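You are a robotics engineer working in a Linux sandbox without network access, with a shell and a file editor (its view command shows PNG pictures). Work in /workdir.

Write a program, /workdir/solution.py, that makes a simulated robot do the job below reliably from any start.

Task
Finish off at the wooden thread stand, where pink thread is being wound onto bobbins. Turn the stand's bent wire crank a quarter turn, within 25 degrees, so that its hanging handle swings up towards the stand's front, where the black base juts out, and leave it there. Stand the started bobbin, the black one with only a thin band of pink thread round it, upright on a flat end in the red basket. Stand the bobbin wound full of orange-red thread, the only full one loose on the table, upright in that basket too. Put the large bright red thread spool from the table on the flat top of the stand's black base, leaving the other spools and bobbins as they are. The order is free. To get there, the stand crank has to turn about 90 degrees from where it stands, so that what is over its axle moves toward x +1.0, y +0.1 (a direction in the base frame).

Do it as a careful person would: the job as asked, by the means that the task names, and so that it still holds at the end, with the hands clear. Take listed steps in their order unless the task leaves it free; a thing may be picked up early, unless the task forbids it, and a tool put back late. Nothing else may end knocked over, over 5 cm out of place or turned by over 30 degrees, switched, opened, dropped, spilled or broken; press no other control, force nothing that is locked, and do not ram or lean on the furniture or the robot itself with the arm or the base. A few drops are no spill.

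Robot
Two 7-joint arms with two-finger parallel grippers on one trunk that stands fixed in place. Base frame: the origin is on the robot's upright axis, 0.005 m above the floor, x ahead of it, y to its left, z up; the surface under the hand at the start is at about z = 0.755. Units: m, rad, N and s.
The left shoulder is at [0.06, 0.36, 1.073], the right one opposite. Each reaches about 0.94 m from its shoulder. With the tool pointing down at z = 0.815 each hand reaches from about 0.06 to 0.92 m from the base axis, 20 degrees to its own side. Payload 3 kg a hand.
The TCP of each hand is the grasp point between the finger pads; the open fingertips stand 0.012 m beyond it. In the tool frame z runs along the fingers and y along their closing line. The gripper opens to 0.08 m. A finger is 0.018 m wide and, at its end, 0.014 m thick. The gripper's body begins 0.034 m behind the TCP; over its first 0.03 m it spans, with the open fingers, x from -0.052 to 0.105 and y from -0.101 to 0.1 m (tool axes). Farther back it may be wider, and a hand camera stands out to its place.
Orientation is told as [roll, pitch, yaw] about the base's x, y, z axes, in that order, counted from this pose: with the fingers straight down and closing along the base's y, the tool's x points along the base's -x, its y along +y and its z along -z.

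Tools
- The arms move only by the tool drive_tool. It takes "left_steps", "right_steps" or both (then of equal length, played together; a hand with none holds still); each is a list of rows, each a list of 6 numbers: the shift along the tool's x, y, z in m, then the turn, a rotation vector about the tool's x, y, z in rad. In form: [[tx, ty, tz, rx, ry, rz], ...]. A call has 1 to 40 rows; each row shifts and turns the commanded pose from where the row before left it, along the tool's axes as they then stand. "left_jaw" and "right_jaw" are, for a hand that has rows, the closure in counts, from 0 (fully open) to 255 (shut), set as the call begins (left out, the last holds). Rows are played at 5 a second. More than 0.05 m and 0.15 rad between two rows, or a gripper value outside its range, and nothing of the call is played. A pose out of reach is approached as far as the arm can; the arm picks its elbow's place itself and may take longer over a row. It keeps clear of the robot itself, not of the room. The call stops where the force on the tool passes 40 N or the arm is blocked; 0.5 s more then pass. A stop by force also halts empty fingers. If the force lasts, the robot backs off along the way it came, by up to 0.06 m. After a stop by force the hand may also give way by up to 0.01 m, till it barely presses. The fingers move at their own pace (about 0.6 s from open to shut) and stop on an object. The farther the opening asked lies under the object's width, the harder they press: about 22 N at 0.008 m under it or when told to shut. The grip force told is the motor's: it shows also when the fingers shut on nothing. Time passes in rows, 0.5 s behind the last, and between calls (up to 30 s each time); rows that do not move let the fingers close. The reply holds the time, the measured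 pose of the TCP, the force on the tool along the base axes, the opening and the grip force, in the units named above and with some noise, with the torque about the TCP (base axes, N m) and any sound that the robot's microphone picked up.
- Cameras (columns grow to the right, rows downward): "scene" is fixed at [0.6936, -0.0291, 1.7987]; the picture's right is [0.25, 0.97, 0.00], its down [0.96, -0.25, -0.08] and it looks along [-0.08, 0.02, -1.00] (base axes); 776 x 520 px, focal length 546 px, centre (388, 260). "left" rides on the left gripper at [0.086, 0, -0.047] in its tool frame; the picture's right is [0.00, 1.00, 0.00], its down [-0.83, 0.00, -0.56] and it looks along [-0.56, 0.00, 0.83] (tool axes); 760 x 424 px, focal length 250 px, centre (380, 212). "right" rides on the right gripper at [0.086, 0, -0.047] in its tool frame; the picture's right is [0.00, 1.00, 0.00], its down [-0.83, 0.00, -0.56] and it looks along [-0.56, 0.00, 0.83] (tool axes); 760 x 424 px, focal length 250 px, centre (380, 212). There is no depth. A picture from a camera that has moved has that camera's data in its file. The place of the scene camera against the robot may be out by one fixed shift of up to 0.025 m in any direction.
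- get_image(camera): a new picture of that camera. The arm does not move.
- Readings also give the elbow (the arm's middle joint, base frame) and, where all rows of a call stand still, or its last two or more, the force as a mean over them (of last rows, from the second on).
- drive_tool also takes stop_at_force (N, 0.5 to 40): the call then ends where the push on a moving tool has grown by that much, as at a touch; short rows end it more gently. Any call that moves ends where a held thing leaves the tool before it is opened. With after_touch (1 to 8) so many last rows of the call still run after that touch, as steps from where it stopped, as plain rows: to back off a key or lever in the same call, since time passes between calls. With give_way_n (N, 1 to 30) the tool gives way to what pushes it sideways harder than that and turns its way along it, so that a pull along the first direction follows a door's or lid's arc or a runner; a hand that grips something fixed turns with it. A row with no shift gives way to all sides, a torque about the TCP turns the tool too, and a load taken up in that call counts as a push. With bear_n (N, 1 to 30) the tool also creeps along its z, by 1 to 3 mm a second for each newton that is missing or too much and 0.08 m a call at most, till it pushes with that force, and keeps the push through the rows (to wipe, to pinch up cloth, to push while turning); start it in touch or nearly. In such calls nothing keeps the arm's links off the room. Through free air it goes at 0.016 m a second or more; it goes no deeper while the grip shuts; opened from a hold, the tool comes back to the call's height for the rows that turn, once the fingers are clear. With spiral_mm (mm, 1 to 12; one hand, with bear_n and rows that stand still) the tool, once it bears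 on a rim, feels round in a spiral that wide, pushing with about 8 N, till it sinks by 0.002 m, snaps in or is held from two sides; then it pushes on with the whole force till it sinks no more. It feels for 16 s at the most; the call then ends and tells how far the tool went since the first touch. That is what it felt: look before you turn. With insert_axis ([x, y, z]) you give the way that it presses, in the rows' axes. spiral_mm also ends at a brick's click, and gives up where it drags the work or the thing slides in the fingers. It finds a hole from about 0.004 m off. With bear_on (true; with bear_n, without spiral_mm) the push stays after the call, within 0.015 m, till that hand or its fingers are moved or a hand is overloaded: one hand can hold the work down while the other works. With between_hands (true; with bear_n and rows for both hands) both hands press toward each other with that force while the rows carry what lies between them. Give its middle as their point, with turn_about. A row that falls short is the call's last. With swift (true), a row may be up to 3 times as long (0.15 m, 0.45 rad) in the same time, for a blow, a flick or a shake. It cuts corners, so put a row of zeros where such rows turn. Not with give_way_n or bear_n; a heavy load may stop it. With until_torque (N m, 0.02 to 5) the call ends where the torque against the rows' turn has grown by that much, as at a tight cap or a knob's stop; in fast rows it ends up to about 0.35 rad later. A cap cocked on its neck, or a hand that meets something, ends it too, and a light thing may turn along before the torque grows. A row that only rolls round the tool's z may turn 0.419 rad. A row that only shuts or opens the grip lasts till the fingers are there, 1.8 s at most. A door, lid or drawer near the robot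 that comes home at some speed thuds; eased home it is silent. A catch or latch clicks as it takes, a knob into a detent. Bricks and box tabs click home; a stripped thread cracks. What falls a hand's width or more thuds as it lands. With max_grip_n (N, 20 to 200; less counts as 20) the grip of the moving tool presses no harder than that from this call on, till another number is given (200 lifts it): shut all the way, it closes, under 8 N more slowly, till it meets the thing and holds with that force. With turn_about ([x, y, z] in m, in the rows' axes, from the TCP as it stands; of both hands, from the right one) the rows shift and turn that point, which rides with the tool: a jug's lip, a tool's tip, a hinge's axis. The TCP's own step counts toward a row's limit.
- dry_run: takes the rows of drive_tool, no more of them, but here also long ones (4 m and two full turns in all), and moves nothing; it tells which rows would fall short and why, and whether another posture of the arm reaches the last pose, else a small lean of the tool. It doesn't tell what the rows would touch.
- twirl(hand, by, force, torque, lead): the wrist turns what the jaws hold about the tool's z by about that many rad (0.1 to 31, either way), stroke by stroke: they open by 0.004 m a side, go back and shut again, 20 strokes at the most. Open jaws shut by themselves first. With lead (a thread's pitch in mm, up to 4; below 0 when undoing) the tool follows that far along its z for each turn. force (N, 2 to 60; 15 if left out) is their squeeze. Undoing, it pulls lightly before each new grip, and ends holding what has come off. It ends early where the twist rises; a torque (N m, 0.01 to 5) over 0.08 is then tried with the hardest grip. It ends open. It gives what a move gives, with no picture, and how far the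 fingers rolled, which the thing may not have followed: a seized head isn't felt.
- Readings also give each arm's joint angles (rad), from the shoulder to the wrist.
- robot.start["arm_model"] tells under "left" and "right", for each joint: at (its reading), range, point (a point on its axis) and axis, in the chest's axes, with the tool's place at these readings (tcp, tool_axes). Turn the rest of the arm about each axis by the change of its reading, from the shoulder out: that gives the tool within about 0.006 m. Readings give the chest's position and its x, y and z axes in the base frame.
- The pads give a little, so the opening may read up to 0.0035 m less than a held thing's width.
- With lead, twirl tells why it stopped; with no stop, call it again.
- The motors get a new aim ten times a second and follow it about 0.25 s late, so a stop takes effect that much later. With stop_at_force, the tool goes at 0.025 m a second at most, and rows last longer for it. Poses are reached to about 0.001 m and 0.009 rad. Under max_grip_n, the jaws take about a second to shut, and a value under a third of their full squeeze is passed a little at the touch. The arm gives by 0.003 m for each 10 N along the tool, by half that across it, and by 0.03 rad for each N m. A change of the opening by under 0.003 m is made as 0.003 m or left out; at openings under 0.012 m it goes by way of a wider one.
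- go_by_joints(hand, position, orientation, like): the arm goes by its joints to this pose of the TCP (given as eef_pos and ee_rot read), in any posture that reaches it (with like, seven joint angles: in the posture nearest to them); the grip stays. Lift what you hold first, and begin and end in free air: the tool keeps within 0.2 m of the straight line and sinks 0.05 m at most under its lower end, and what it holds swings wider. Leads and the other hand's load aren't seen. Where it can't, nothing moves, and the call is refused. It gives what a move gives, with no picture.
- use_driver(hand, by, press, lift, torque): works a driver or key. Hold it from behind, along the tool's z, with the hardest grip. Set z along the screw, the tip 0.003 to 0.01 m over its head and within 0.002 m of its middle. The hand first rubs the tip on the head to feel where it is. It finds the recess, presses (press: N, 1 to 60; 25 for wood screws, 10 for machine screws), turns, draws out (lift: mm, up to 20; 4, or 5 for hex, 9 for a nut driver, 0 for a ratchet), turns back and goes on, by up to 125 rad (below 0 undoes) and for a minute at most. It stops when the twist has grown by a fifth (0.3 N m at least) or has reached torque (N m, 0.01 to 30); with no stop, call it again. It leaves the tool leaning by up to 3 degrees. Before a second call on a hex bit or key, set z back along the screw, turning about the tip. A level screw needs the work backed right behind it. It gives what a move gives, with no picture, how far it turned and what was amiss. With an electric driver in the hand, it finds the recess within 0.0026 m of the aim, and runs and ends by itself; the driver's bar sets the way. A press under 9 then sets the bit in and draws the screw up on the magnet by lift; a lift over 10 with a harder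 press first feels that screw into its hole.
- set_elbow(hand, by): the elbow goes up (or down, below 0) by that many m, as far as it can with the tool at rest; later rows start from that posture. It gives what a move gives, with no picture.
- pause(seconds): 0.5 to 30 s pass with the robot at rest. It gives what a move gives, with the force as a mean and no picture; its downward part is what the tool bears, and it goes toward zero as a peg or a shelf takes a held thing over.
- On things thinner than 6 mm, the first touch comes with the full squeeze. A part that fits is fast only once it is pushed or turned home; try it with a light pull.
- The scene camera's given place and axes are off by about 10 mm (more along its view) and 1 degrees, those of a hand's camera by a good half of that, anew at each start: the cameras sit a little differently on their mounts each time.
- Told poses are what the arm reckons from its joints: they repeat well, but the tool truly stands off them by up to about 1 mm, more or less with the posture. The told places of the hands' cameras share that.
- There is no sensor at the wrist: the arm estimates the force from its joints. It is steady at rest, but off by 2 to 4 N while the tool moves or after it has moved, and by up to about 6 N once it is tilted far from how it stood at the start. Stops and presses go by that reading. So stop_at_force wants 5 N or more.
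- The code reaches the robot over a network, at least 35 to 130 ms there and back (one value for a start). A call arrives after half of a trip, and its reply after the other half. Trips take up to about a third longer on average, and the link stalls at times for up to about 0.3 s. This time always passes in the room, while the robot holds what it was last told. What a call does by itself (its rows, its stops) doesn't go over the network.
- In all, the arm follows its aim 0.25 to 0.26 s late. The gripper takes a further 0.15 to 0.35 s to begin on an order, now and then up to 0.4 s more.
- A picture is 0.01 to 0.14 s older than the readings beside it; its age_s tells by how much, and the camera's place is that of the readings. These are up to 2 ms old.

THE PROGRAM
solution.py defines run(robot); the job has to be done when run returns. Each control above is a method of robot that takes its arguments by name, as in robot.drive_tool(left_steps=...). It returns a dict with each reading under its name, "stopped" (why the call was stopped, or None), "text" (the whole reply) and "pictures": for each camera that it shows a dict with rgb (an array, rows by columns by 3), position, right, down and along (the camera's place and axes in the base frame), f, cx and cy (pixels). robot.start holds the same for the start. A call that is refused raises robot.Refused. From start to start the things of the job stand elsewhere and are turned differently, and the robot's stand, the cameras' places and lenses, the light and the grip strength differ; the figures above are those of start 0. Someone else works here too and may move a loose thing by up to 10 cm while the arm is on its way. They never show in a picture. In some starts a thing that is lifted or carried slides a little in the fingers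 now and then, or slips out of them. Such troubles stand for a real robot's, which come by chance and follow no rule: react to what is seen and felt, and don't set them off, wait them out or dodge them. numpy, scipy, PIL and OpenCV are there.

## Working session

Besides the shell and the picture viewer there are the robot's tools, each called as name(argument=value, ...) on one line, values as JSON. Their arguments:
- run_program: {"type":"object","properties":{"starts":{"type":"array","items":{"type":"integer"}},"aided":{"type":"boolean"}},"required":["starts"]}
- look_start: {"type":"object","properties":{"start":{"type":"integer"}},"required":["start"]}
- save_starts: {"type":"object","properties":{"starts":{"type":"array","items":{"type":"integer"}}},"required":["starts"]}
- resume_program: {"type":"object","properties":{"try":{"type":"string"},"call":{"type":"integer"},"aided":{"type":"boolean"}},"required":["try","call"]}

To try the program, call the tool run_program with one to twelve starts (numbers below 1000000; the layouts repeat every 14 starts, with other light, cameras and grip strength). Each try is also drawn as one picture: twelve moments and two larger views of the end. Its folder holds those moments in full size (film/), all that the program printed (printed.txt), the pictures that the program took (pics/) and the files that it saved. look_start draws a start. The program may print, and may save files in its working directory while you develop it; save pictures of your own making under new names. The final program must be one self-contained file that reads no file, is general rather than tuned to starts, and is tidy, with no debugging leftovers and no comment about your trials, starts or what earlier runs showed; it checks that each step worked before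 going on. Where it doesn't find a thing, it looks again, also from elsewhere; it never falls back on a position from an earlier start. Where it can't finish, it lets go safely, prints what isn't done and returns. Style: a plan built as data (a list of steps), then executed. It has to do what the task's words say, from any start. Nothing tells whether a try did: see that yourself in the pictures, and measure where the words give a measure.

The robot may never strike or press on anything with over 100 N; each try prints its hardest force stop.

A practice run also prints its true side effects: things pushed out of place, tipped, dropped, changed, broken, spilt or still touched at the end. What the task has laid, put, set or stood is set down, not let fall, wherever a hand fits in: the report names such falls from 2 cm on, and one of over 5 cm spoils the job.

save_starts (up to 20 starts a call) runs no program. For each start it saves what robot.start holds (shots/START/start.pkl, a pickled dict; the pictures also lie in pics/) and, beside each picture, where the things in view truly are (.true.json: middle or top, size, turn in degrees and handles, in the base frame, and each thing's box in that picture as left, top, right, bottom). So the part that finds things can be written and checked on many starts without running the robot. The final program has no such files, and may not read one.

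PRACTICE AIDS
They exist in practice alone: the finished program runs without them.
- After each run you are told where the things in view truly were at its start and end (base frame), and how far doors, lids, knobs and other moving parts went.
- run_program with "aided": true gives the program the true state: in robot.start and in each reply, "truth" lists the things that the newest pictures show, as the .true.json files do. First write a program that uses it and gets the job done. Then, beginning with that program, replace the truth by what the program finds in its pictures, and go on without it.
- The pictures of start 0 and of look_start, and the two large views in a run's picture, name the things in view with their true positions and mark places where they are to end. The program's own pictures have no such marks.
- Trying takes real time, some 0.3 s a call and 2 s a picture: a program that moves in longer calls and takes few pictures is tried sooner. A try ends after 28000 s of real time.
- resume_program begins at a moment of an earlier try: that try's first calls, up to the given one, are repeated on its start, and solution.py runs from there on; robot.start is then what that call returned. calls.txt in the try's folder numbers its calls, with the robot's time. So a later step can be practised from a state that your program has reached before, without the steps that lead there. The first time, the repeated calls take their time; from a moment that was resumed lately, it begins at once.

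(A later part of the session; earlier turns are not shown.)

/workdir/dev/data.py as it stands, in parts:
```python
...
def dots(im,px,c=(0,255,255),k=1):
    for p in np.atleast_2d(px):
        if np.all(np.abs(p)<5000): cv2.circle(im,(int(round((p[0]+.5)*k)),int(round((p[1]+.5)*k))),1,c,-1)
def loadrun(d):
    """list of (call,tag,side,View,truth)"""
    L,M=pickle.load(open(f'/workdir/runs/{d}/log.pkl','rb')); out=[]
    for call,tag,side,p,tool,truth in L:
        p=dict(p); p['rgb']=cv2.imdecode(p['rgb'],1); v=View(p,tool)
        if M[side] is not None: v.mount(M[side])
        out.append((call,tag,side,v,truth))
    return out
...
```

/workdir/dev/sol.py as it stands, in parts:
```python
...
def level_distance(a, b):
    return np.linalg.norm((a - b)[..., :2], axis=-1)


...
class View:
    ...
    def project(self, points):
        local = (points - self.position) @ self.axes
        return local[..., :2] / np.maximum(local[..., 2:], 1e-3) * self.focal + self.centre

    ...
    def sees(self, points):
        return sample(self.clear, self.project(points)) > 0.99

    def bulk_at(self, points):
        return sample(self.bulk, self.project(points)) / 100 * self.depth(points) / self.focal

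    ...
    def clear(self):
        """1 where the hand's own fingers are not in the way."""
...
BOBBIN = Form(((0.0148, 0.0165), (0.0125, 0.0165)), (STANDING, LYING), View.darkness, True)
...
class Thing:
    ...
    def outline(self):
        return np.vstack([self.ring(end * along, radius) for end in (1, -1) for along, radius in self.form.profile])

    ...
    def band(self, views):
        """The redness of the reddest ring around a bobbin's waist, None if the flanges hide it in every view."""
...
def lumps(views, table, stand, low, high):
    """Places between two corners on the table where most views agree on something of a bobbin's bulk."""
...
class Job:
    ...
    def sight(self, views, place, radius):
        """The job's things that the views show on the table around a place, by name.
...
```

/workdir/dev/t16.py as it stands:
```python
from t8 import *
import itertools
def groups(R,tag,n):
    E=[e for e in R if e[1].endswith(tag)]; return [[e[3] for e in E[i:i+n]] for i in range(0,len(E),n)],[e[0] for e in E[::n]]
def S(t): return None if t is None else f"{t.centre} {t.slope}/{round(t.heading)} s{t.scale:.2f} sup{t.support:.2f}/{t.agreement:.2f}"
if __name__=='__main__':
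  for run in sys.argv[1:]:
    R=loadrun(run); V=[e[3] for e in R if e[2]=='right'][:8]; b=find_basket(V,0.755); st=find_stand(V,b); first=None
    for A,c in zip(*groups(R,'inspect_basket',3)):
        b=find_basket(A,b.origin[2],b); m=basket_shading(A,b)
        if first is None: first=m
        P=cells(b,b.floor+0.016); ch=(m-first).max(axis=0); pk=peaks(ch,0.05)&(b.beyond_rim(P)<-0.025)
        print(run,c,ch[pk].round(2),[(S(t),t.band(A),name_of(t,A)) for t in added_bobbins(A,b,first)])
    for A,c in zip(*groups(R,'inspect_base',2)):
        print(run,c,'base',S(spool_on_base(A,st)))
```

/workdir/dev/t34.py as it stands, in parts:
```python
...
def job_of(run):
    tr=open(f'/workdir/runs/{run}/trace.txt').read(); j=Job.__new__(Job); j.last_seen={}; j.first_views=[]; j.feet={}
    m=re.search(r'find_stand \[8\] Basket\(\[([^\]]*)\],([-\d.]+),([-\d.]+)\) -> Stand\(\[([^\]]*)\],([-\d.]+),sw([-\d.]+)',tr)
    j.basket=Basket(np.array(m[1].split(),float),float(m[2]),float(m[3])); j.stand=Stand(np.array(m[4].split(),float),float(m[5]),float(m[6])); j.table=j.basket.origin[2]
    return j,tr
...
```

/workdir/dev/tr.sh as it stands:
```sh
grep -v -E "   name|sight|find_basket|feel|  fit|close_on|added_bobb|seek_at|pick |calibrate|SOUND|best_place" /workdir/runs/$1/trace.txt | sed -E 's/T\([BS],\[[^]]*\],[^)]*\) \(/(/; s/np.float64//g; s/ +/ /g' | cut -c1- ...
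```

run_program(starts=[300,301,303,304,305,306], aided=true)

```text
start 300: the program ran to its end; ended at 546 s after 320 calls; force stops 0; side effects: none; picture: runs/032_start300/film.png
truly, at the start (base frame, m): stand crank middle [0.926, -0.06, 0.953], turned to 0.1 degrees (shut 0.0, open 360.0); started bobbin middle [0.477, -0.007, 0.768], turned -18.0 degrees; red basket top [0.771, -0.216, 0.756], turned -100.0 degrees; wound bobbin middle [0.414, -0.071, 0.768], turned 156.0 degrees; large thread spool middle [0.534, 0.15, 0.773], turned -95.0 degrees; thread stand base top [0.858, 0.021, 0.831], turned -95.0 degrees; right lid clip middle [0.707, 0.377, 0.847], turned to 0.0 degrees (shut 0.0, open 95.0); empty bobbin middle [0.714, 0.234, 0.768], turned -57.0 degrees; front lid clip middle [0.619, 0.452, 0.848], turned to 0.0 degrees (shut 0.0, open 95.0); filament tape roll middle [0.574, -0.48, 0.814], turned 113.0 degrees; empty bobbin middle [0.75, 0.188, 0.768], turned -35.0 degrees; empty bobbin middle [0.747, 0.222, 0.768], turned -57.0 degrees; empty bobbin middle [0.739, 0.258, 0.768], turned -82.0 degrees; empty bobbin middle [0.734, 0.293, 0.768], turned -45.0 degrees; red basket middle [0.771, -0.216, 0.796], turned -100.0 degrees; clip lid middle [0.714, 0.443, 0.856], turned -95.0 degrees
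truly, at the end (base frame, m): stand crank middle [0.926, -0.06, 0.953], turned to 0.1 degrees (shut 0.0, open 360.0); started bobbin middle [0.699, -0.196, 0.772], turned 99.0 degrees; red basket top [0.771, -0.216, 0.756], turned -100.0 degrees; wound bobbin middle [0.724, -0.227, 0.772], turned 22.0 degrees; large thread spool middle [0.834, -0.014, 0.851], turned 70.0 degrees; thread stand base top [0.858, 0.021, 0.831], turned -95.0 degrees; clip lid middle [0.714, 0.443, 0.856], turned -95.0 degrees; right lid clip middle [0.707, 0.377, 0.847], turned to 0.0 degrees (shut 0.0, open 95.0)
truly, parts that move: stand crank turns from 0 (shut) to 360 (open) degrees: 0.1 at the start, 0.1 to 0.1 on the way, 0.1 at the end; right lid clip turns from 0 (shut) to 95 (open) degrees: 0 at the start, 0 to 0 on the way, 0 at the end; front lid clip turns from 0 (shut) to 95 (open) degrees: 0 at the start, 0 to 0 on the way, 0 at the end; left lid clip turns from 0 (shut) to 95 (open) degrees: 0 at the start, 0 to 0 on the way, 0 at the end; back lid clip turns from 0 (shut) to 95 (open) degrees: 0 at the start, 0 to 0 on the way, 0 at the end; supply spool turns from 0 (shut) to 360 (open) degrees: 0 at the start, 0 to 0 on the way, 0 at the end
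While trying to stand the wound bobbin in the basket: the wound bobbin is no longer where it was.
While trying to stand the wound bobbin in the basket: injected.
While trying to stand the started bobbin in the basket: it slipped out of the fingers.
While trying to stand the started bobbin in the basket: injected.
While trying to put the large spool on the stand's base: injected.

start 301: the program ran to its end; ended at 694 s after 409 calls; force stops 0; side effects: none; picture: runs/032_start301/film.png
truly, at the start (base frame, m): stand crank middle [0.933, -0.121, 0.96], turned to 0.0 degrees (shut 0.0, open 360.0); started bobbin middle [0.615, 0.009, 0.774], turned 115.0 degrees; red basket top [0.777, -0.277, 0.763], turned -100.0 degrees; wound bobbin middle [0.534, -0.173, 0.774], turned 17.0 degrees; large thread spool middle [0.542, 0.091, 0.779], turned -96.0 degrees; thread stand base top [0.865, -0.04, 0.838], turned -96.0 degrees; right lid clip middle [0.717, 0.316, 0.854], turned to 0.0 degrees (shut 0.0, open 95.0); empty bobbin middle [0.723, 0.174, 0.774], turned -58.0 degrees; front lid clip middle [0.629, 0.392, 0.854], turned to 0.0 degrees (shut 0.0, open 95.0); empty bobbin middle [0.748, 0.198, 0.774], turned -82.0 degrees; empty bobbin middle [0.755, 0.162, 0.774], turned -57.0 degrees; empty bobbin middle [0.759, 0.127, 0.774], turned -36.0 degrees; empty bobbin middle [0.743, 0.232, 0.774], turned -45.0 degrees; clip lid middle [0.724, 0.382, 0.863], turned -96.0 degrees; empty bobbin middle [0.784, 0.188, 0.774], turned -37.0 degrees; empty bobbin middle [0.777, 0.221, 0.774], turned -71.0 degrees
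truly, at the end (base frame, m): stand crank middle [0.933, -0.121, 0.96], turned to 0.1 degrees (shut 0.0, open 360.0); started bobbin middle [0.708, -0.257, 0.778], turned 161.0 degrees; red basket top [0.777, -0.277, 0.763], turned -100.0 degrees; wound bobbin middle [0.73, -0.288, 0.778], turned -125.0 degrees; large thread spool middle [0.846, -0.069, 0.857], turned 99.0 degrees; thread stand base top [0.865, -0.04, 0.838], turned -96.0 degrees; front lid clip middle [0.629, 0.392, 0.854], turned to 0.0 degrees (shut 0.0, open 95.0); left lid clip middle [0.73, 0.448, 0.854], turned to 0.0 degrees (shut 0.0, open 95.0); clip lid middle [0.724, 0.382, 0.863], turned -96.0 degrees
truly, parts that move: stand crank turns from 0 (shut) to 360 (open) degrees: 0 at the start, 0 to 0.1 on the way, 0.1 at the end; right lid clip turns from 0 (shut) to 95 (open) degrees: 0 at the start, 0 to 0 on the way, 0 at the end; front lid clip turns from 0 (shut) to 95 (open) degrees: 0 at the start, 0 to 0 on the way, 0 at the end; back lid clip turns from 0 (shut) to 95 (open) degrees: 0 at the start, 0 to 0 on the way, 0 at the end; left lid clip turns from 0 (shut) to 95 (open) degrees: 0 at the start, 0 to 0 on the way, 0 at the end; supply spool turns from 0 (shut) to 360 (open) degrees: 0 at the start, 0 to 78.3 on the way, 78.3 at the end
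While trying to stand the wound bobbin in the basket: injected.
While trying to stand the started bobbin in the basket: the started bobbin is no longer where it was.
While trying to stand the started bobbin in the basket: the started bobbin is nowhere in sight.
While trying to stand the started bobbin in the basket: injected.
While trying to put the large spool on the stand's base: injected.

start 303: the program ran to its end; ended at 669 s after 412 calls; force stops 0; side effects: none; picture: runs/032_start303/film.png
truly, at the start (base frame, m): stand crank middle [0.92, -0.047, 0.965], turned to 0.0 degrees (shut 0.0, open 360.0); started bobbin middle [0.513, 0.038, 0.779], turned -176.0 degrees; red basket top [0.768, -0.206, 0.768], turned -99.0 degrees; wound bobbin middle [0.439, -0.019, 0.779], turned -64.0 degrees; large thread spool middle [0.524, 0.156, 0.784], turned -94.0 degrees; thread stand base top [0.85, 0.033, 0.843], turned -94.0 degrees; right lid clip middle [0.693, 0.386, 0.859], turned to 0.0 degrees (shut 0.0, open 95.0); clip lid middle [0.698, 0.452, 0.868], turned -94.0 degrees; front lid clip middle [0.603, 0.459, 0.859], turned to 0.0 degrees (shut 0.0, open 95.0); empty bobbin middle [0.702, 0.243, 0.779], turned -56.0 degrees; empty bobbin middle [0.721, 0.302, 0.779], turned -44.0 degrees; empty bobbin middle [0.727, 0.268, 0.779], turned -81.0 degrees; empty bobbin middle [0.735, 0.232, 0.779], turned -55.0 degrees; empty bobbin middle [0.755, 0.292, 0.779], turned -70.0 degrees; back lid clip middle [0.793, 0.444, 0.859], turned to 0.0 degrees (shut 0.0, open 95.0); empty bobbin middle [0.763, 0.259, 0.779], turned -35.0 degrees
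truly, at the end (base frame, m): stand crank middle [0.92, -0.047, 0.965], turned to 0.0 degrees (shut 0.0, open 360.0); started bobbin middle [0.695, -0.189, 0.783], turned -16.0 degrees; red basket top [0.768, -0.206, 0.768], turned -99.0 degrees; wound bobbin middle [0.715, -0.22, 0.783], turned 114.0 degrees; large thread spool middle [0.831, 0.004, 0.863], turned 101.0 degrees; thread stand base top [0.85, 0.033, 0.843], turned -94.0 degrees; front lid clip middle [0.603, 0.459, 0.859], turned to 0.0 degrees (shut 0.0, open 95.0); clip lid middle [0.698, 0.452, 0.868], turned -94.0 degrees; left lid clip middle [0.703, 0.517, 0.859], turned to 0.0 degrees (shut 0.0, open 95.0); right lid clip middle [0.693, 0.386, 0.859], turned to 0.0 degrees (shut 0.0, open 95.0); clear box middle [0.698, 0.452, 0.818], turned -94.0 degrees
truly, parts that move: stand crank turns from 0 (shut) to 360 (open) degrees: 0 at the start, 0 to 0 on the way, 0 at the end; right lid clip turns from 0 (shut) to 95 (open) degrees: 0 at the start, 0 to 0 on the way, 0 at the end; front lid clip turns from 0 (shut) to 95 (open) degrees: 0 at the start, 0 to 0 on the way, 0 at the end; back lid clip turns from 0 (shut) to 95 (open) degrees: 0 at the start, 0 to 0 on the way, 0 at the end; supply spool turns from 0 (shut) to 360 (open) degrees: 0 at the start, 0 to 0 on the way, 0 at the end; left lid clip turns from 0 (shut) to 95 (open) degrees: 0 at the start, 0 to 0 on the way, 0 at the end
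While trying to stand the wound bobbin in the basket: injected.
While trying to stand the wound bobbin in the basket: it slipped out of the fingers.
While trying to stand the started bobbin in the basket: it slipped out of the fingers.
While trying to stand the started bobbin in the basket: injected.
While trying to put the large spool on the stand's base: injected.
While trying to put the large spool on the stand's base: it slipped out of the fingers.
While trying to put the large spool on the stand's base: it slipped out of the fingers.

start 304: the program ran to its end; ended at 567 s after 337 calls; force stops 0; side effects: started bobbin tipped; picture: runs/032_start304/film.png
truly, at the start (base frame, m): stand crank middle [0.903, -0.013, 0.966], turned to 0.0 degrees (shut 0.0, open 360.0); started bobbin middle [0.625, 0.07, 0.78], turned 102.0 degrees; red basket top [0.779, -0.194, 0.769], turned -90.0 degrees; wound bobbin middle [0.453, -0.025, 0.78], turned 150.0 degrees; large thread spool middle [0.48, 0.124, 0.785], turned -85.0 degrees; thread stand base top [0.822, 0.054, 0.844], turned -85.0 degrees; right lid clip middle [0.61, 0.377, 0.86], turned to 0.0 degrees (shut 0.0, open 95.0); front lid clip middle [0.51, 0.435, 0.86], turned to 0.0 degrees (shut 0.0, open 95.0); clip lid middle [0.605, 0.443, 0.869], turned -85.0 degrees; empty bobbin middle [0.642, 0.238, 0.78], turned -47.0 degrees; empty bobbin middle [0.663, 0.266, 0.78], turned -72.0 degrees; empty bobbin middle [0.651, 0.299, 0.78], turned -35.0 degrees; empty bobbin middle [0.677, 0.232, 0.78], turned -46.0 degrees; empty bobbin middle [0.686, 0.199, 0.78], turned -25.0 degrees; treble hook middle [0.555, 0.402, 0.781], turned -169.0 degrees; filament tape roll middle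 [0.634, -0.488, 0.825], turned 123.0 degrees
truly, at the end (base frame, m): stand crank middle [0.904, -0.013, 0.966], turned to 0.3 degrees (shut 0.0, open 360.0); started bobbin middle [0.707, -0.189, 0.784], turned -31.0 degrees; red basket top [0.779, -0.195, 0.769], turned -90.0 degrees; wound bobbin middle [0.735, -0.216, 0.784], turned -19.0 degrees; large thread spool middle [0.809, 0.022, 0.863], turned -70.0 degrees; thread stand base top [0.822, 0.054, 0.844], turned -85.0 degrees; front lid clip middle [0.51, 0.435, 0.86], turned to 0.0 degrees (shut 0.0, open 95.0); left lid clip middle [0.599, 0.509, 0.86], turned to 0.0 degrees (shut 0.0, open 95.0); clip lid middle [0.605, 0.443, 0.869], turned -85.0 degrees; right lid clip middle [0.61, 0.377, 0.86], turned to 0.0 degrees (shut 0.0, open 95.0); back lid clip middle [0.7, 0.451, 0.86], turned to 0.0 degrees (shut 0.0, open 95.0); clear box middle [0.605, 0.443, 0.819], turned -85.0 degrees; squat reel box lid middle [0.771, 0.571, 0.893], turned to -0.0 degrees (shut 0.0, open 120.0); yellow lure middle [0.791, 0.423, 0.911], turned -127.0 degrees; treble hook middle [0.555, 0.402, 0.781], turned -169.0 degrees; medium silver lure middle [0.6, 0.445, 0.778], turned -70.0 degrees
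truly, parts that move: stand crank turns from 0 (shut) to 360 (open) degrees: 0 at the start, 0 to 0.3 on the way, 0.3 at the end; right lid clip turns from 0 (shut) to 95 (open) degrees: 0 at the start, 0 to 0 on the way, 0 at the end; front lid clip turns from 0 (shut) to 95 (open) degrees: 0 at the start, 0 to 0 on the way, 0 at the end; back lid clip turns from 0 (shut) to 95 (open) degrees: 0 at the start, 0 to 0 on the way, 0 at the end; tall reel box lid turns from 0 (shut) to 120 (open) degrees: -0 at the start, -0 to -0 on the way, -0 at the end; supply spool turns from 0 (shut) to 360 (open) degrees: 0 at the start, 0 to 669.7 on the way, 669.7 at the end; left lid clip turns from 0 (shut) to 95 (open) degrees: 0 at the start, 0 to 0 on the way, 0 at the end; squat reel box lid turns from 0 (shut) to 120 (open) degrees: -0 at the start, -0 to -0 on the way, -0 at the end
While trying to stand the wound bobbin in the basket: injected.
While trying to stand the wound bobbin in the basket: it slipped out of the fingers.
While trying to stand the started bobbin in the basket: injected.
While trying to put the large spool on the stand's base: injected.
While trying to put the large spool on the stand's base: it slipped out of the fingers.

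start 305: the program ran to its end; ended at 1078 s after 701 calls; force stops 0; side effects: started bobbin was dropped, not set down; wound bobbin was dropped, not set down; large thread spool was let fall 3 cm into its place; picture: runs/032_start305/film.png
truly, at the start (base frame, m): stand crank middle [0.888, 0.015, 0.962], turned to 0.0 degrees (shut 0.0, open 360.0); started bobbin middle [0.586, 0.079, 0.777], turned -27.0 degrees; red basket top [0.755, -0.16, 0.765], turned -93.0 degrees; wound bobbin middle [0.504, -0.088, 0.777], turned -92.0 degrees; large thread spool middle [0.471, 0.172, 0.782], turned -88.0 degrees; thread stand base top [0.81, 0.086, 0.84], turned -88.0 degrees; right lid clip middle [0.614, 0.419, 0.856], turned to 0.0 degrees (shut 0.0, open 95.0); clip lid middle [0.611, 0.485, 0.865], turned -88.0 degrees; filament tape roll middle [0.595, -0.447, 0.822], turned 120.0 degrees; empty bobbin middle [0.639, 0.278, 0.777], turned -50.0 degrees; empty bobbin middle [0.661, 0.306, 0.777], turned -74.0 degrees; front lid clip middle [0.516, 0.482, 0.856], turned to 0.0 degrees (shut 0.0, open 95.0); empty bobbin middle [0.673, 0.271, 0.777], turned -49.0 degrees; empty bobbin middle [0.651, 0.339, 0.777], turned -37.0 degrees; yellow lure middle [0.796, 0.456, 0.898], turned -129.0 degrees; empty bobbin middle [0.681, 0.237, 0.777], turned -28.0 degrees
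truly, at the end (base frame, m): stand crank middle [0.888, 0.015, 0.962], turned to 0.1 degrees (shut 0.0, open 360.0); started bobbin middle [0.717, 0.114, 0.777], turned -28.0 degrees; red basket top [0.755, -0.16, 0.765], turned -93.0 degrees; wound bobbin middle [0.743, 0.084, 0.777], turned -76.0 degrees; large thread spool middle [0.725, 0.122, 0.811], turned -87.0 degrees; thread stand base top [0.81, 0.086, 0.84], turned -88.0 degrees; short thread offcut middle [0.788, 0.013, 0.841]; rod offcut middle [0.715, -0.034, 0.768], turned -103.0 degrees; wound bobbin middle [0.738, -0.077, 0.781], turned -48.0 degrees; rod offcut middle [0.748, -0.011, 0.768], turned -105.0 degrees; small thread spool middle [0.83, 0.002, 0.849], turned -89.0 degrees; rod offcut middle [0.748, -0.027, 0.768], turned -103.0 degrees; small thread spool middle [0.829, 0.092, 0.85], turned -111.0 degrees; supply spool middle [0.889, 0.083, 0.977], turned to 252.3 degrees (shut 0.0, open 360.0); wound bobbin middle [0.771, -0.077, 0.781], turned -8.0 degrees; wound bobbin middle [0.756, -0.11, 0.781], turned -51.0 degrees
truly, parts that move: stand crank turns from 0 (shut) to 360 (open) degrees: 0 at the start, 0 to 0.1 on the way, 0.1 at the end; right lid clip turns from 0 (shut) to 95 (open) degrees: 0 at the start, 0 to 0 on the way, 0 at the end; front lid clip turns from 0 (shut) to 95 (open) degrees: 0 at the start, 0 to 0 on the way, 0 at the end; tall reel box lid turns from 0 (shut) to 120 (open) degrees: -0 at the start, -0 to -0 on the way, -0 at the end; supply spool turns from 0 (shut) to 360 (open) degrees: 0 at the start, 0 to 252.3 on the way, 252.3 at the end; left lid clip turns from 0 (shut) to 95 (open) degrees: 0 at the start, 0 to 0 on the way, 0 at the end; squat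 reel box lid turns from 0 (shut) to 120 (open) degrees: -0 at the start, -0 to -0 on the way, -0 at the end; back lid clip turns from 0 (shut) to 95 (open) degrees: 0 at the start, 0 to 0 on the way, 0 at the end
While trying to stand the wound bobbin in the basket: injected.
While trying to stand the wound bobbin in the basket: the wound bobbin is nowhere in sight.
While trying to stand the wound bobbin in the basket: the wound bobbin is nowhere in sight.
While trying to stand the wound bobbin in the basket: the wound bobbin is nowhere in sight.
While trying to stand the wound bobbin in the basket: the wound bobbin is nowhere in sight.
While trying to stand the wound bobbin in the basket: the wound bobbin is nowhere in sight.
While trying to stand the wound bobbin in the basket: the wound bobbin is nowhere in sight.
While trying to stand the wound bobbin in the basket: the wound bobbin is nowhere in

start 306: the program ran to its end; ended at 436 s after 258 calls; force stops 0; side effects: wound bobbin tipped; picture: runs/032_start306/film.png
truly, at the start (base frame, m): stand crank middle [0.912, -0.012, 0.958], turned to 0.0 degrees (shut 0.0, open 360.0); started bobbin middle [0.586, 0.012, 0.772], turned -169.0 degrees; red basket top [0.779, -0.188, 0.761], turned -92.0 degrees; wound bobbin middle [0.52, -0.112, 0.772], turned 31.0 degrees; large thread spool middle [0.495, 0.143, 0.777], turned -88.0 degrees; thread stand base top [0.833, 0.059, 0.836], turned -88.0 degrees; empty bobbin middle [0.704, 0.209, 0.772], turned -27.0 degrees; empty bobbin middle [0.662, 0.25, 0.772], turned -50.0 degrees; empty bobbin middle [0.696, 0.243, 0.772], turned -49.0 degrees; right lid clip middle [0.636, 0.391, 0.852], turned to 0.0 degrees (shut 0.0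, open 95.0); empty bobbin middle [0.684, 0.278, 0.772], turned -74.0 degrees; empty bobbin middle [0.739, 0.237, 0.772], turned -83.0 degrees; empty bobbin middle [0.72, 0.273, 0.772], turned -29.0 degrees; empty bobbin middle [0.674, 0.311, 0.772], turned -37.0 degrees; supply spool middle [0.913, 0.056, 0.972], turned to 0.0 degrees (shut 0.0, open 360.0); empty bobbin middle [0.709, 0.305, 0.772], turned -63.0 degrees
truly, at the end (base frame, m): stand crank middle [0.912, -0.012, 0.958], turned to 0.1 degrees (shut 0.0, open 360.0); started bobbin middle [0.715, -0.173, 0.776], turned -34.0 degrees; red basket top [0.779, -0.188, 0.761], turned -92.0 degrees; wound bobbin middle [0.734, -0.212, 0.776], turned 36.0 degrees; large thread spool middle [0.816, 0.026, 0.855], turned 108.0 degrees; thread stand base top [0.833, 0.059, 0.836], turned -88.0 degrees; front lid clip middle [0.538, 0.453, 0.852], turned to 0.0 degrees (shut 0.0, open 95.0); clip lid middle [0.634, 0.457, 0.861], turned -88.0 degrees; left lid clip middle [0.631, 0.523, 0.852], turned to 0.0 degrees (shut 0.0, open 95.0); right lid clip middle [0.636, 0.391, 0.852], turned to 0.0 degrees (shut 0.0, open 95.0); back lid clip middle [0.729, 0.461, 0.852], turned to 0.0 degrees (shut 0.0, open 95.0); clear box middle [0.633, 0.457, 0.81], turned -88.0 degrees; yellow lure middle [0.818, 0.428, 0.907], turned -129.0 degrees; squat reel box lid middle [0.806, 0.577, 0.877], turned to -0.0 degrees (shut 0.0, open 120.0); treble hook middle [0.582, 0.418, 0.772], turned -171.0 degrees
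truly, parts that move: stand crank turns from 0 (shut) to 360 (open) degrees: 0 at the start, 0 to 0.1 on the way, 0.1 at the end; right lid clip turns from 0 (shut) to 95 (open) degrees: 0 at the start, 0 to 0 on the way, 0 at the end; supply spool turns from 0 (shut) to 360 (open) degrees: 0 at the start, 0 to 360.8 on the way, 360.8 at the end; front lid clip turns from 0 (shut) to 95 (open) degrees: 0 at the start, 0 to 0 on the way, 0 at the end; back lid clip turns from 0 (shut) to 95 (open) degrees: 0 at the start, 0 to 0 on the way, 0 at the end; tall reel box lid turns from 0 (shut) to 120 (open) degrees: -0 at the start, -0 to -0 on the way, -0 at the end; left lid clip turns from 0 (shut) to 95 (open) degrees: 0 at the start, 0 to 0 on the way, 0 at the end; squat reel box lid turns from 0 (shut) to 120 (open) degrees: -0 at the start, -0 to -0 on the way, -0 at the end
While trying to stand the wound bobbin in the basket: injected.
While trying to stand the started bobbin in the basket: injected.
While trying to put the large spool on the stand's base: injected.
```

```bash
cd /workdir && for r in 301 303 304; do echo == $r; sh dev/tr.sh 032_start$r | grep -v "(None,None)" | cut -c1-150 | sed 's/array//g' | head -48; done; echo; sh dev/tr.sh 032_start305 | cut -c1-170 | head -9
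```

```text
== 301
#35 t48 find_stand [8] Basket([ 0.777 -0.2762 0.759 ],-10.4,0.926) -> Stand([ 0.9442 -0.0504 0.9738],-6.0,sw13.8) 
#45 t68 locate wound bobbin right -> (T(B,[ 0.5338 -0.1731 0.7739],90/0,s0.926,sup1.00/1.00),.) 
#46 t68 best_grasp right (FOR_BASKET) -> (FOR_BASKET,P([ 0.5338 -0.1731 0.7826],[ 0. 14. 0.])) 
#56 t86 INJECT wound bobbin [0.7891 0.0115 0.834 ] (0.09114613136494576, -30.385875181831494, -2.5381683176323637)
While trying to stand the wound bobbin in the basket: injected.
#106 t167 locate wound bobbin right -> (T(B,[0.8 0.0126 0.7735],90/0,s0.929,sup1.00/0.75),.) 
#107 t167 best_grasp right (FOR_BASKET) -> (FOR_BASKET,P([0.8 0.0126 0.7822],[ 0. 14. 165.])) 
#120 t198 set_down right P([ 0.7294 -0.2887 0.7856],[ 0. 14. 31.6]) -> [ 0.7301 -0.2885 0.7762] 
#135 t221 locate started bobbin right -> (T(B,[0.6152 0.0097 0.7742],90/0,s0.923,sup1.00/0.71),.) 
#136 t221 best_grasp right (FOR_BASKET) -> (FOR_BASKET,P([0.6152 0.0097 0.7828],[ 0. 14. 0.])) 
While trying to stand the started bobbin in the basket: the started bobbin is no longer where it was.
#226 t360 locate started bobbin right -> (T(B,[0.5606 0.028 0.7737],90/0,s0.922,sup1.00/1.00),.) 
#227 t360 best_grasp right (FOR_BASKET) -> (FOR_BASKET,P([0.5606 0.028 0.7824],[ 0. 14. -45.])) 
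#238 t390 INJECT started bobbin [0.7917 0.0045 0.834 ] (2.9377965392019547, -34.76979152667004, 3.208901063726419)
While trying to stand the started bobbin in the basket: injected.
#255 t417 locate started bobbin right -> (T(B,[0.7822 0.0044 0.7744],0/188,s0.929,sup1.00/0.85),.) 
#258 t423 best_grasp left (UPRIGHTING,LAYING) -> (UPRIGHTING,P([0.7822 0.0044 0.7764],[ 0. 50. -172.1])) 
#277 t462 set_down left P([ 0.4886 -0.0489 0.7765],[ 0. -27. -38.7]) -> [ 0.4897 -0.0496 0.7786] 
#290 t482 locate started bobbin right -> (T(B,[ 0.4832 -0.0472 0.7741],90/0,s0.923,sup1.00/1.00),.) 
#291 t482 best_grasp right (FOR_BASKET) -> (FOR_BASKET,P([ 0.4832 -0.0472 0.7828],[ 0. 14. 0.])) 
#305 t513 set_down right P([ 0.7088 -0.2576 0.7854],[ 0. 14. -38.4]) -> [ 0.7096 -0.2572 0.7778] 
#325 t542 locate large spool right -> (T(S,[0.5434 0.091 0.7799],0/-6,s0.984,sup0.93/0.87),.) 
#326 t542 best_grasp right (FOR_BASE,FOR_BASE_STEEPER,LAYING) -> (FOR_BASE,P([0.5434 0.091 0.7819],[ 0. -20. -5.6])) 
#334 t558 INJECT large spool [ 0.7743 -0.0472 0.834 ] (3.7981342700683633, -39.62077213481784, -1.0502279573351103)
While trying to put the large spool on the stand's base: injected.
#350 t587 locate large spool right -> (T(S,[ 0.7841 -0.038 0.7807],0/-2,s0.987,sup0.99/0.96),.) 
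#352 t591 best_grasp right (TILTED,BY_FINGERTIPS,BY_THE_ENDS) -> (BY_FINGERTIPS,P([ 0.7841 -0.038 0.7901],[ 24. 45. 178.4])) 
#371 t631 set_down right P([ 0.43 -0.04 0.7877],[24. 45. 0.]) -> [ 0.4299 -0.0394 0.78 ] 
#380 t644 locate large spool right -> (T(S,[ 0.4286 -0.0362 0.7793],0/170,s0.978,sup1.00/0.99),.) 
#381 t644 best_grasp right (FOR_BASE,FOR_BASE_STEEPER,LAYING) -> (FOR_BASE,P([ 0.4286 -0.0362 0.7813],[ 0. -20. -9.6])) 
#393 t668 set_down right P([ 0.8444 -0.0686 0.8591],[ 0. -20. 9.3]) -> [ 0.8443 -0.0688 0.8573] 
#398 t673 spool_on_base [2] Stand([ 0.9447 -0.0505 0.9739],-5.7,sw14.3) -> T(S,[ 0.8446 -0.0682 0.8582],0/9,s0.990,sup1.00/1.00) 
#408 t687 spool_on_base [2] Stand([ 0.9447 -0.0505 0.9739],-5.7,sw14.3) -> T(S,[ 0.8454 -0.0683 0.8576],0/9,s0.994,sup1.00/1.00) 
#409 t694 end
== 303
#35 t45 find_stand [8] Basket([ 0.7679 -0.2062 0.7652],-8.9,0.945) -> Stand([0.928 0.0241 0.9795],-4.3,sw12.5) 
#45 t63 locate wound bobbin right -> (T(B,[ 0.4395 -0.0195 0.7793],90/0,s0.948,sup1.00/1.00),.) 
#46 t63 best_grasp right (FOR_BASKET) -> (FOR_BASKET,P([ 0.4395 -0.0195 0.7883],[ 0. 14. 0.])) 
#56 t81 INJECT wound bobbin [0.779 0.0873 0.8402] (6.977362676493852, -32.544738587575196, 5.674303786791022)
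While trying to stand the wound bobbin in the basket: injected.
#73 t108 locate wound bobbin right -> (T(B,[0.7835 0.103 0.7784],90/0,s0.940,sup1.00/1.00),.) 
#77 t116 best_grasp left (TILTED,BY_FINGERTIPS,BY_THE_ENDS) -> (TILTED,P([0.7835 0.103 0.7874],[ 0. 14. -180.])) 
#88 t135 STOPPED stopped in row 3 (left hand): the held thing left the tool; the commanded pose is now the measured one
While trying to stand the wound bobbin in the basket: it slipped out of the fingers.
#106 t169 locate wound bobbin right -> (T(B,[0.7812 0.1022 0.7787],90/0,s0.937,sup1.00/1.00),.) 
#110 t176 best_grasp left (TILTED,BY_FINGERTIPS,BY_THE_ENDS) -> (TILTED,P([0.7812 0.1022 0.7875],[ 0. 14. -180.])) 
#127 t210 set_down left P([ 0.46 -0.1 0.7879],[ 0. 14. -38.7]) -> [ 0.4598 -0.0997 0.7787] 
#140 t228 locate wound bobbin right -> (T(B,[ 0.4607 -0.1009 0.7796],90/0,s0.945,sup1.00/1.00),.) 
#141 t228 best_grasp right (FOR_BASKET) -> (FOR_BASKET,P([ 0.4607 -0.1009 0.7886],[ 0. 14. 0.])) 
#156 t252 set_down right P([ 0.7166 -0.2195 0.7917],[ 0. 14. 33.1]) -> [ 0.7169 -0.2195 0.7922] 
#167 t265 locate started bobbin right -> (T(B,[0.513 0.0371 0.7794],90/0,s0.947,sup1.00/1.00),.) 
#168 t265 best_grasp right (FOR_BASKET) -> (FOR_BASKET,P([0.513 0.0371 0.7884],[ 0. 14. 0.])) 
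#174 t275 STOPPED stopped in row 3 (right hand): the held thing left the tool; the commanded pose is now the measured one
While trying to stand the started bobbin in the basket: it slipped out of the fingers.
#186 t290 locate started bobbin right -> (T(B,[0.513 0.0366 0.7793],90/0,s0.947,sup1.00/1.00),.) 
#187 t290 best_grasp right (FOR_BASKET) -> (FOR_BASKET,P([0.513 0.0366 0.7883],[ 0. 14. 0.])) 
#197 t317 INJECT started bobbin [0.7738 0.0524 0.8402] (-6.554577248955061, -25.256601953387786, -9.64557713711537)
While trying to stand the started bobbin in the basket: injected.
#215 t345 locate started bobbin right -> (T(B,[0.7633 0.0465 0.7784],90/0,s0.938,sup1.00/1.00),.) 
#216 t345 best_grasp right (FOR_BASKET) -> (FOR_BASKET,P([0.7633 0.0465 0.7873],[ 0. 14. 165.])) 
#230 t380 set_down right P([ 0.695 -0.1887 0.7916],[ 0. 14. -36.9]) -> [ 0.6951 -0.1887 0.7831] 
#247 t402 locate large spool left -> (T(S,[0.5238 0.156 0.7838],0/-4,s0.976,sup1.00/0.98),.) 
#248 t402 best_grasp left (FOR_BASE,FOR_BASE_STEEPER,LAYING) -> (FOR_BASE,P([0.5238 0.156 0.7858],[ 0. -20. -4.3])) 
#256 t417 INJECT large spool [0.7575 0.0178 0.8402] (-3.5688443494756186, -37.49426263001435, -3.204085584375324)
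While trying to put the large spool on the stand's base: injected.
#269 t435 locate large spool left -> (T(S,[0.7703 0.0176 0.7844],0/-5,s0.982,sup0.96/0.96),.) 
#272 t440 best_grasp left (TILTED,BY_FINGERTIPS,BY_THE_ENDS) -> (BY_FINGERTIPS,P([0.7703 0.0176 0.7938],[ 16. 14. -184.6])) 
#289 t475 set_down left P([0.49 0. 0.7937],[16. 14. 0.]) -> [0.4907 0. 0.7858] 
#298 t486 locate large spool left -> (T(S,[0.4917 0.0029 0.7842],0/177,s0.982,sup0.95/0.94),.) 
#299 t486 best_grasp left (FOR_BASE,FOR_BASE_STEEPER,LAYING) -> (FOR_BASE,P([0.4917 0.0029 0.7862],[ 0. -20. -3.1])) 
#307 t498 STOPPED stopped in row 5 (left hand): the held thing left the tool; the commanded pose is now the measured one
While trying to put the large spool on the stand's base: it slipped out of the fingers.
#320 t514 locate large spool left -> (T(S,[0.4615 0.0041 0.7932],61/-5,s0.978,sup1.00/1.00),.) 
#321 t514 best_grasp left (FOR_BASE,FOR_BASE_STEEPER,LAYING) -> (LAYING,P([0.4615 0.0041 0.7952],[ 0. 41. -185.1])) 
#329 t534 STOPPED stopped in row 17 (left hand): the held thing left the tool; the commanded pose is now the measured one
While trying to put the large spool on the stand's base: it slipped out of the fingers.
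#346 t561 locate large spool left -> (T(S,[ 0.5932 -0.0415 0.7845],0/252,s0.982,sup0.98/0.98),.) 
#349 t568 best_grasp right (TILTED,BY_FINGERTIPS,BY_THE_ENDS) -> (BY_FINGERTIPS,P([ 0.5932 -0.0415 0.7938],[ 0. 45. 72.5])) 
#367 t597 set_down right P([0.49 0. 0.7937],[ 0. 45. 0.]) -> [ 0.491 -0.0002 0.7839] 
#377 t612 locate large spool left -> (T(S,[ 0.4911 -0.0009 0.7837],0/183,s0.979,sup0.96/0.95),.) 
#378 t612 best_grasp left (FOR_BASE,FOR_BASE_STEEPER,LAYING) -> (FOR_BASE,P([ 0.4911 -0.0009 0.7857],[ 0. -20. 3.3])) 
#390 t635 set_down left P([0.8289 0.0052 0.8645],[ 0. -20. 10.9]) -> [0.8287 0.0048 0.8631] 
#395 t639 spool_on_base [2] Stand([0.9285 0.0241 0.9793],-4.1,sw13.1) -> T(S,[0.8314 0.0043 0.863 ],0/10,s0.995,sup1.00/1.00) 
== 304
#35 t48 find_stand [8] Basket([ 0.7791 -0.193 0.7658],0.1,0.948) -> Stand([0.9014 0.0592 0.9799],4.6,sw13.5) 
#45 t68 locate wound bobbin right -> (T(B,[ 0.4538 -0.0238 0.7789],90/0,s0.939,sup0.99/0.99),.) 
#46 t68 best_grasp right (FOR_BASKET) -> (FOR_BASKET,P([ 0.4538 -0.0238 0.7878],[ 0. 14. 0.])) 
#56 t86 INJECT wound bobbin [0.7493 0.0227 0.8408] (-4.8716086041214375, -28.117086635087517, -2.5020260789761934)
While trying to stand the wound bobbin in the basket: injected.
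#74 t113 locate wound bobbin right -> (T(B,[0.7284 0.0309 0.7799],90/0,s0.935,sup1.00/1.00),.) 
#75 t113 best_grasp right (FOR_BASKET) -> (FOR_BASKET,P([0.7284 0.0309 0.7887],[ 0. 14. 165.])) 
#80 t126 STOPPED stopped in row 3 (right hand): the held thing left the tool; the commanded pose is now the measured one
While trying to stand the wound bobbin in the basket: it slipped out of the fingers.
#81 t127 STOPPED stopped in row 1 (right hand): the held thing left the tool; the commanded pose is now the measured one
#98 t157 locate wound bobbin right -> (T(B,[0.7067 0.034 0.7797],90/0,s0.938,sup1.00/1.00),.) 
#99 t157 best_grasp right (FOR_BASKET) -> (FOR_BASKET,P([0.7067 0.034 0.7886],[ 0. 14. 165.])) 
#113 t187 set_down right P([ 0.7344 -0.2143 0.792 ],[ 0. 14. 42.2]) -> [ 0.7351 -0.2148 0.7844] 
#128 t210 locate started bobbin right -> (T(B,[0.6255 0.0703 0.78 ],90/0,s0.932,sup1.00/1.00),.) 
#129 t210 best_grasp right (FOR_BASKET) -> (FOR_BASKET,P([0.6255 0.0703 0.7888],[ 0. 14. 0.])) 
#140 t239 INJECT started bobbin [0.7464 0.0068 0.8408] (-0.5187900996540389, -35.47314893072861, -8.037234560122569)
While trying to stand the started bobbin in the basket: injected.
#166 t282 locate started bobbin right -> (T(B,[0.6936 0.016 0.7797],90/0,s0.932,sup1.00/1.00),.) 
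#169 t288 best_grasp left (TILTED,BY_FINGERTIPS,BY_THE_ENDS) -> (BY_FINGERTIPS,P([0.6936 0.016 0.7928],[-8. 14. 30.])) 
#187 t320 set_down left P([ 0.47 -0.03 0.7927],[ -8. 14. -38.7]) -> [ 0.4699 -0.0296 0.7793] 
#200 t338 locate started bobbin right -> (T(B,[ 0.4718 -0.0293 0.7794],90/0,s0.934,sup1.00/1.00),.) 
#201 t338 best_grasp right (FOR_BASKET) -> (FOR_BASKET,P([ 0.4718 -0.0293 0.7882],[ 0. 14. 0.])) 
#215 t368 set_down right P([ 0.7065 -0.1873 0.7919],[ 0. 14. -27.9]) -> [ 0.7068 -0.1876 0.7823] 
#233 t392 locate large spool left -> (T(S,[0.48 0.124 0.785],0/5,s0.970,sup0.99/0.97),.) 
#234 t392 best_grasp left (FOR_BASE,FOR_BASE_STEEPER,LAYING) -> (FOR_BASE,P([0.48 0.124 0.787],[ 0. -20. 4.5])) 
#242 t407 INJECT large spool [0.7368 0.0164 0.8408] (-6.442292788347363, -37.12948169895334, -7.2879648379223205)
While trying to put the large spool on the stand's base: injected.
#256 t426 locate large spool left -> (T(S,[0.7454 0.0131 0.786 ],0/-9,s0.976,sup1.00/0.99),.) 
#259 t432 best_grasp left (TILTED,BY_FINGERTIPS,BY_THE_ENDS) -> (BY_FINGERTIPS,P([0.7454 0.0131 0.7953],[ 8. 45. -189.3])) 
#277 t467 set_down left P([0.49 0. 0.7943],[ 8. 45. 0.]) -> [ 0.491 -0.0005 0.7872] 
#286 t478 locate large spool left -> (T(S,[0.4899 0.0009 0.7849],0/178,s0.972,sup0.97/0.96),.) 
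#287 t478 best_grasp left (FOR_BASE,FOR_BASE_STEEPER,LAYING) -> (FOR_BASE,P([0.4899 0.0009 0.7869],[ 0. -20. -1.6])) 
#293 t489 STOPPED stopped in row 3 (left hand): the held thing left the tool; the commanded pose is now the measured one
While trying to put the large spool on the stand's base: it slipped out of the fingers.
#294 t490 STOPPED stopped in row 2 (left hand): the held thing left the tool; the commanded pose is now the measured one
#303 t501 locate large spool left -> (T(S,[ 0.4803 -0.0009 0.7939],61/23,s0.977,sup1.00/1.00),.) 
#304 t501 best_grasp left (FOR_BASE,FOR_BASE_STEEPER,LAYING) -> (LAYING,P([ 0.4803 -0.0009 0.7959],[ 0. 41. -156.9])) 
#316 t531 set_down left P([0.8067 0.0207 0.8639],[ 0. -20. 19.7]) -> [0.8097 0.0212 0.8631] 
#321 t536 spool_on_base [2] Stand([0.9017 0.0591 0.9798],4.7,sw14.0) -> T(S,[0.8085 0.0225 0.8636],0/19,s1.001,sup1.00/1.00) 
#335 t560 spool_on_base [2] Stand([0.9017 0.0591 0.9798],4.7,sw14.0) -> T(S,[0.8091 0.0222 0.8634],0/19,s0.998,sup1.00/1.00) 
#337 t567 end

#35 t46 find_stand [8] Basket([ 0.7542 -0.1595 0.7626],-2.5,0.970) -> Stand([0.8881 0.0871 0.9767],2.1,sw13.4) 
#45 t63 locate wound bobbin right -> (T(B,[ 0.5037 -0.0876 0.777 ],90/0,s0.967,sup1.00/1.00),.) 
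#46 t63 best_grasp right (FOR_BASKET) -> (FOR_BASKET,P([ 0.5037 -0.0876 0.7863],[ 0. 14. 0.])) 
#56 t81 INJECT wound bobbin [0.7301 0.0845 0.8376] (5.840173933369199, -34.005207909716106, -5.79810159623416)
While trying to stand the wound bobbin in the basket: injected.
#292 t403 locate started bobbin right -> (T(B,[0.5849 0.0789 0.7778],90/0,s0.959,sup1.00/1.00),.) 
#293 t403 best_grasp right (FOR_BASKET) -> (FOR_BASKET,P([0.5849 0.0789 0.787 ],[ 0. 14. 0.])) 
#304 t434 INJECT started bobbin [0.7236 0.1174 0.8376] (-5.3138604470517645, -33.90163442762725, 5.864947702792303)
While trying to stand the started bobbin in the basket: injected.
```

```bash
cd /workdir/dev && cat > t53.py <<'E'
from t34 import *
import sol
run=sys.argv[1]; place=np.array(eval(sys.argv[2])); R=loadrun(run); j,tr=job_of(run); j.first_views=[e[3] for e in R[:16]]
orig=sol.recognise; last=[]
def rec(views,pl,*a,**k):
    t=orig(views,pl,*a,**k)
    if level_distance(pl,place)<0.04: print('   lump',pl,len(views),t.form is BOBBIN,t.centre,t.slope,round(t.scale,2),round(t.support,2),round(t.agreement,2),t.band(views)); last.append(t)
    return t
sol.recognise=rec
ims=[]; n=0
for m in re.finditer(r'#(\d+) t\d+ sight \[(\d+)\] \[([^\]]*)\] ([\d.]+)',tr):
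    if int(m[1])<int(sys.argv[3]) or n>=int(sys.argv[4]): continue
    n+=1; vs=[e[3] for e in R if e[0]<=int(m[1])][-int(m[2]):]
    print(m[0],[round(float(v.bulk_at(place[None])[0]),3) for v in vs]); last.clear()
    print([l for l in lumps(vs,j.table,j.stand,place[:2]-0.1,place[:2]+0.1) if level_distance(l,place)<0.04])
    j.sight(vs,np.array(m[3].split(),float),float(m[4]))
    for v in sorted([v for v in vs if v.sees(place[None])[0]],key=lambda v:np.linalg.norm(v.position-place))[:3]:
        k=4; im=cv2.resize(bgr(v),None,fx=k,fy=k); im=(255*(im/255)**0.6).astype(np.uint8)
        for t in last: dots(im,v.project(t.outline()),k=k)
        c=(v.project(place)*k).astype(int)
        im=cv2.copyMakeBorder(im,300,300,300,300,0); ims.append(im[c[1]+150:c[1]+450,c[0]+150:c[0]+450])
cv2.imwrite('/tmp/b.png',np.hstack(ims[:6]))
E
python t53.py 032_start305 "[0.743,0.084,0.777]" 58 2
```

```text
#74 t107 sight [2] [0.7344 0.0856 0.8322] 0.2000 [0.019, 0.019]
[array([0.739 , 0.089 , 0.7786])]
   lump [0.7414 0.0866 0.7786] 2 True [0.742  0.0892 0.7772] 90 0.98 0.74 0.71 0.32255423
#98 t139 sight [10] [0.55 0.  ] 0.4500 [0.0, 0.019, 0.018, 0.018, 0.0, 0.0, 0.018, 0.017, 0.017, 0.0]
[array([0.742 , 0.086 , 0.7786])]
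   lump [0.742  0.084  0.7786] 6 True [0.7426 0.083  0.7768] 90 0.94 0.76 0.66 0.19369124
```

View /tmp/b.png

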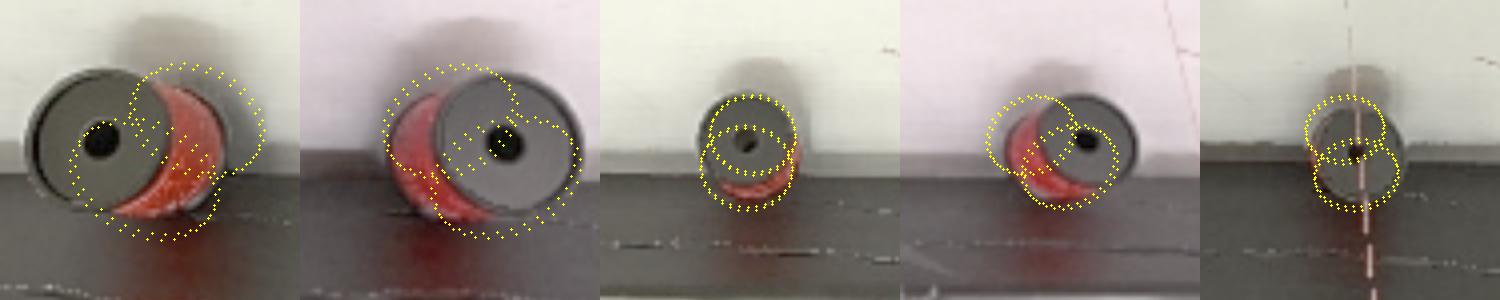

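```bash
cd /workdir/dev && grep "sight" ../runs/032_start301/trace.txt | sed -n 7,16p | cut -c1-200; python t53.py 032_start301 "[0.5606,0.028,0.774]" 137 4
```

```text
#151 t242 sight [2] [0.6152 0.0097 0.7742] 0.2000 -> {large spool:T(S,[0.5415 0.0914 0.78  ],0/-6,s0.975,sup1.00/0.98),started bobbin:T(B,[0.5606 0.0279 0.7738],90/0,s0.922,sup1.00/1.00)} 
#159 t260 sight [2] [0.5606 0.0279 0.7738] 0.2000 -> {large spool:T(S,[0.5425 0.091  0.7803],0/-6,s0.981,sup0.93/0.90)} 
#183 t293 sight [10] [0.55 0.  ] 0.4500 -> {large spool:T(S,[0.5428 0.0907 0.7794],0/-5,s0.970,sup1.00/0.99),started bobbin:T(B,[0.5617 0.0265 0.7737],90/0,s0.933,sup1.00/0.86)} 
#192 t313 sight [2] [0.5617 0.0265 0.7737] 0.2000 -> {large spool:T(S,[0.5434 0.0906 0.7802],0/-6,s0.983,sup0.99/0.88)} 
While trying to stand the started bobbin in the basket: the started bobbin is nowhere in sight.
#222 t352 sight [10] [0.55 0.  ] 0.4500 -> {large spool:T(S,[0.543  0.0904 0.7799],0/-5,s0.975,sup1.00/1.00),started bobbin:T(B,[0.5616 0.0267 0.7741],90/0,s0.933,sup1.00/0.96)} 
#226 t360 sight [2] [0.5616 0.0267 0.7741] 0.2000 -> {large spool:T(S,[0.5418 0.0912 0.7799],0/-6,s0.976,sup0.99/0.99),started bobbin:T(B,[0.5606 0.028  0.7737],90/0,s0.922,sup1.00/1.00)} 
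#255 t417 sight [2] [0.7972 0.005  0.8279] 0.2000 -> {started bobbin:T(B,[0.7822 0.0044 0.7744],0/8,s0.929,sup1.00/0.85)} 
#290 t482 sight [2] [ 0.4897 -0.0496  0.7786] 0.2000 -> {started bobbin:T(B,[ 0.4832 -0.0472  0.7741],90/0,s0.923,sup1.00/1.00),large spool:T(S,[0.5421 0.0915 0.7795],0/-6,s0.979,sup1.00/0.99)} 
#325 t542 sight [2] [0.5421 0.0915 0.7795] 0.2000 -> {large spool:T(S,[0.5434 0.091  0.7799],0/-6,s0.984,sup0.93/0.87)} 
#151 t242 sight [2] [0.6152 0.0097 0.7742] 0.2000 [0.015, 0.016]
[array([0.5596, 0.027 , 0.775 ])]
   lump [0.5592 0.0257 0.775 ] 2 True [0.5606 0.0279 0.7738] 90 0.92 1.0 1.0 0.2777753
#159 t260 sight [2] [0.5606 0.0279 0.7738] 0.2000 [0.012, 0.014]
[array([0.5626, 0.021 , 0.775 ])]
   lump [0.5616 0.0229 0.775 ] 2 True [0.5617 0.0274 0.7752] 0 0.93 0.87 0.85 -0.031971835
#183 t293 sight [10] [0.55 0.  ] 0.4500 [0.011, 0.014, 0.014, 0.014, 0.015, 0.012, 0.014, 0.017, 0.016, 0.014]
[array([0.5626, 0.027 , 0.775 ])]
   lump [0.562 0.027 0.775] 10 True [0.5617 0.0265 0.7735] 90 0.93 1.0 0.86 0.21691006
#192 t313 sight [2] [0.5617 0.0265 0.7737] 0.2000 [0.013, 0.014]
[array([0.5626, 0.03  , 0.775 ])]
   lump [0.5627 0.0305 0.775 ] 2 True [0.5634 0.0273 0.7748] 0 0.93 0.88 0.8 -0.017345447
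```

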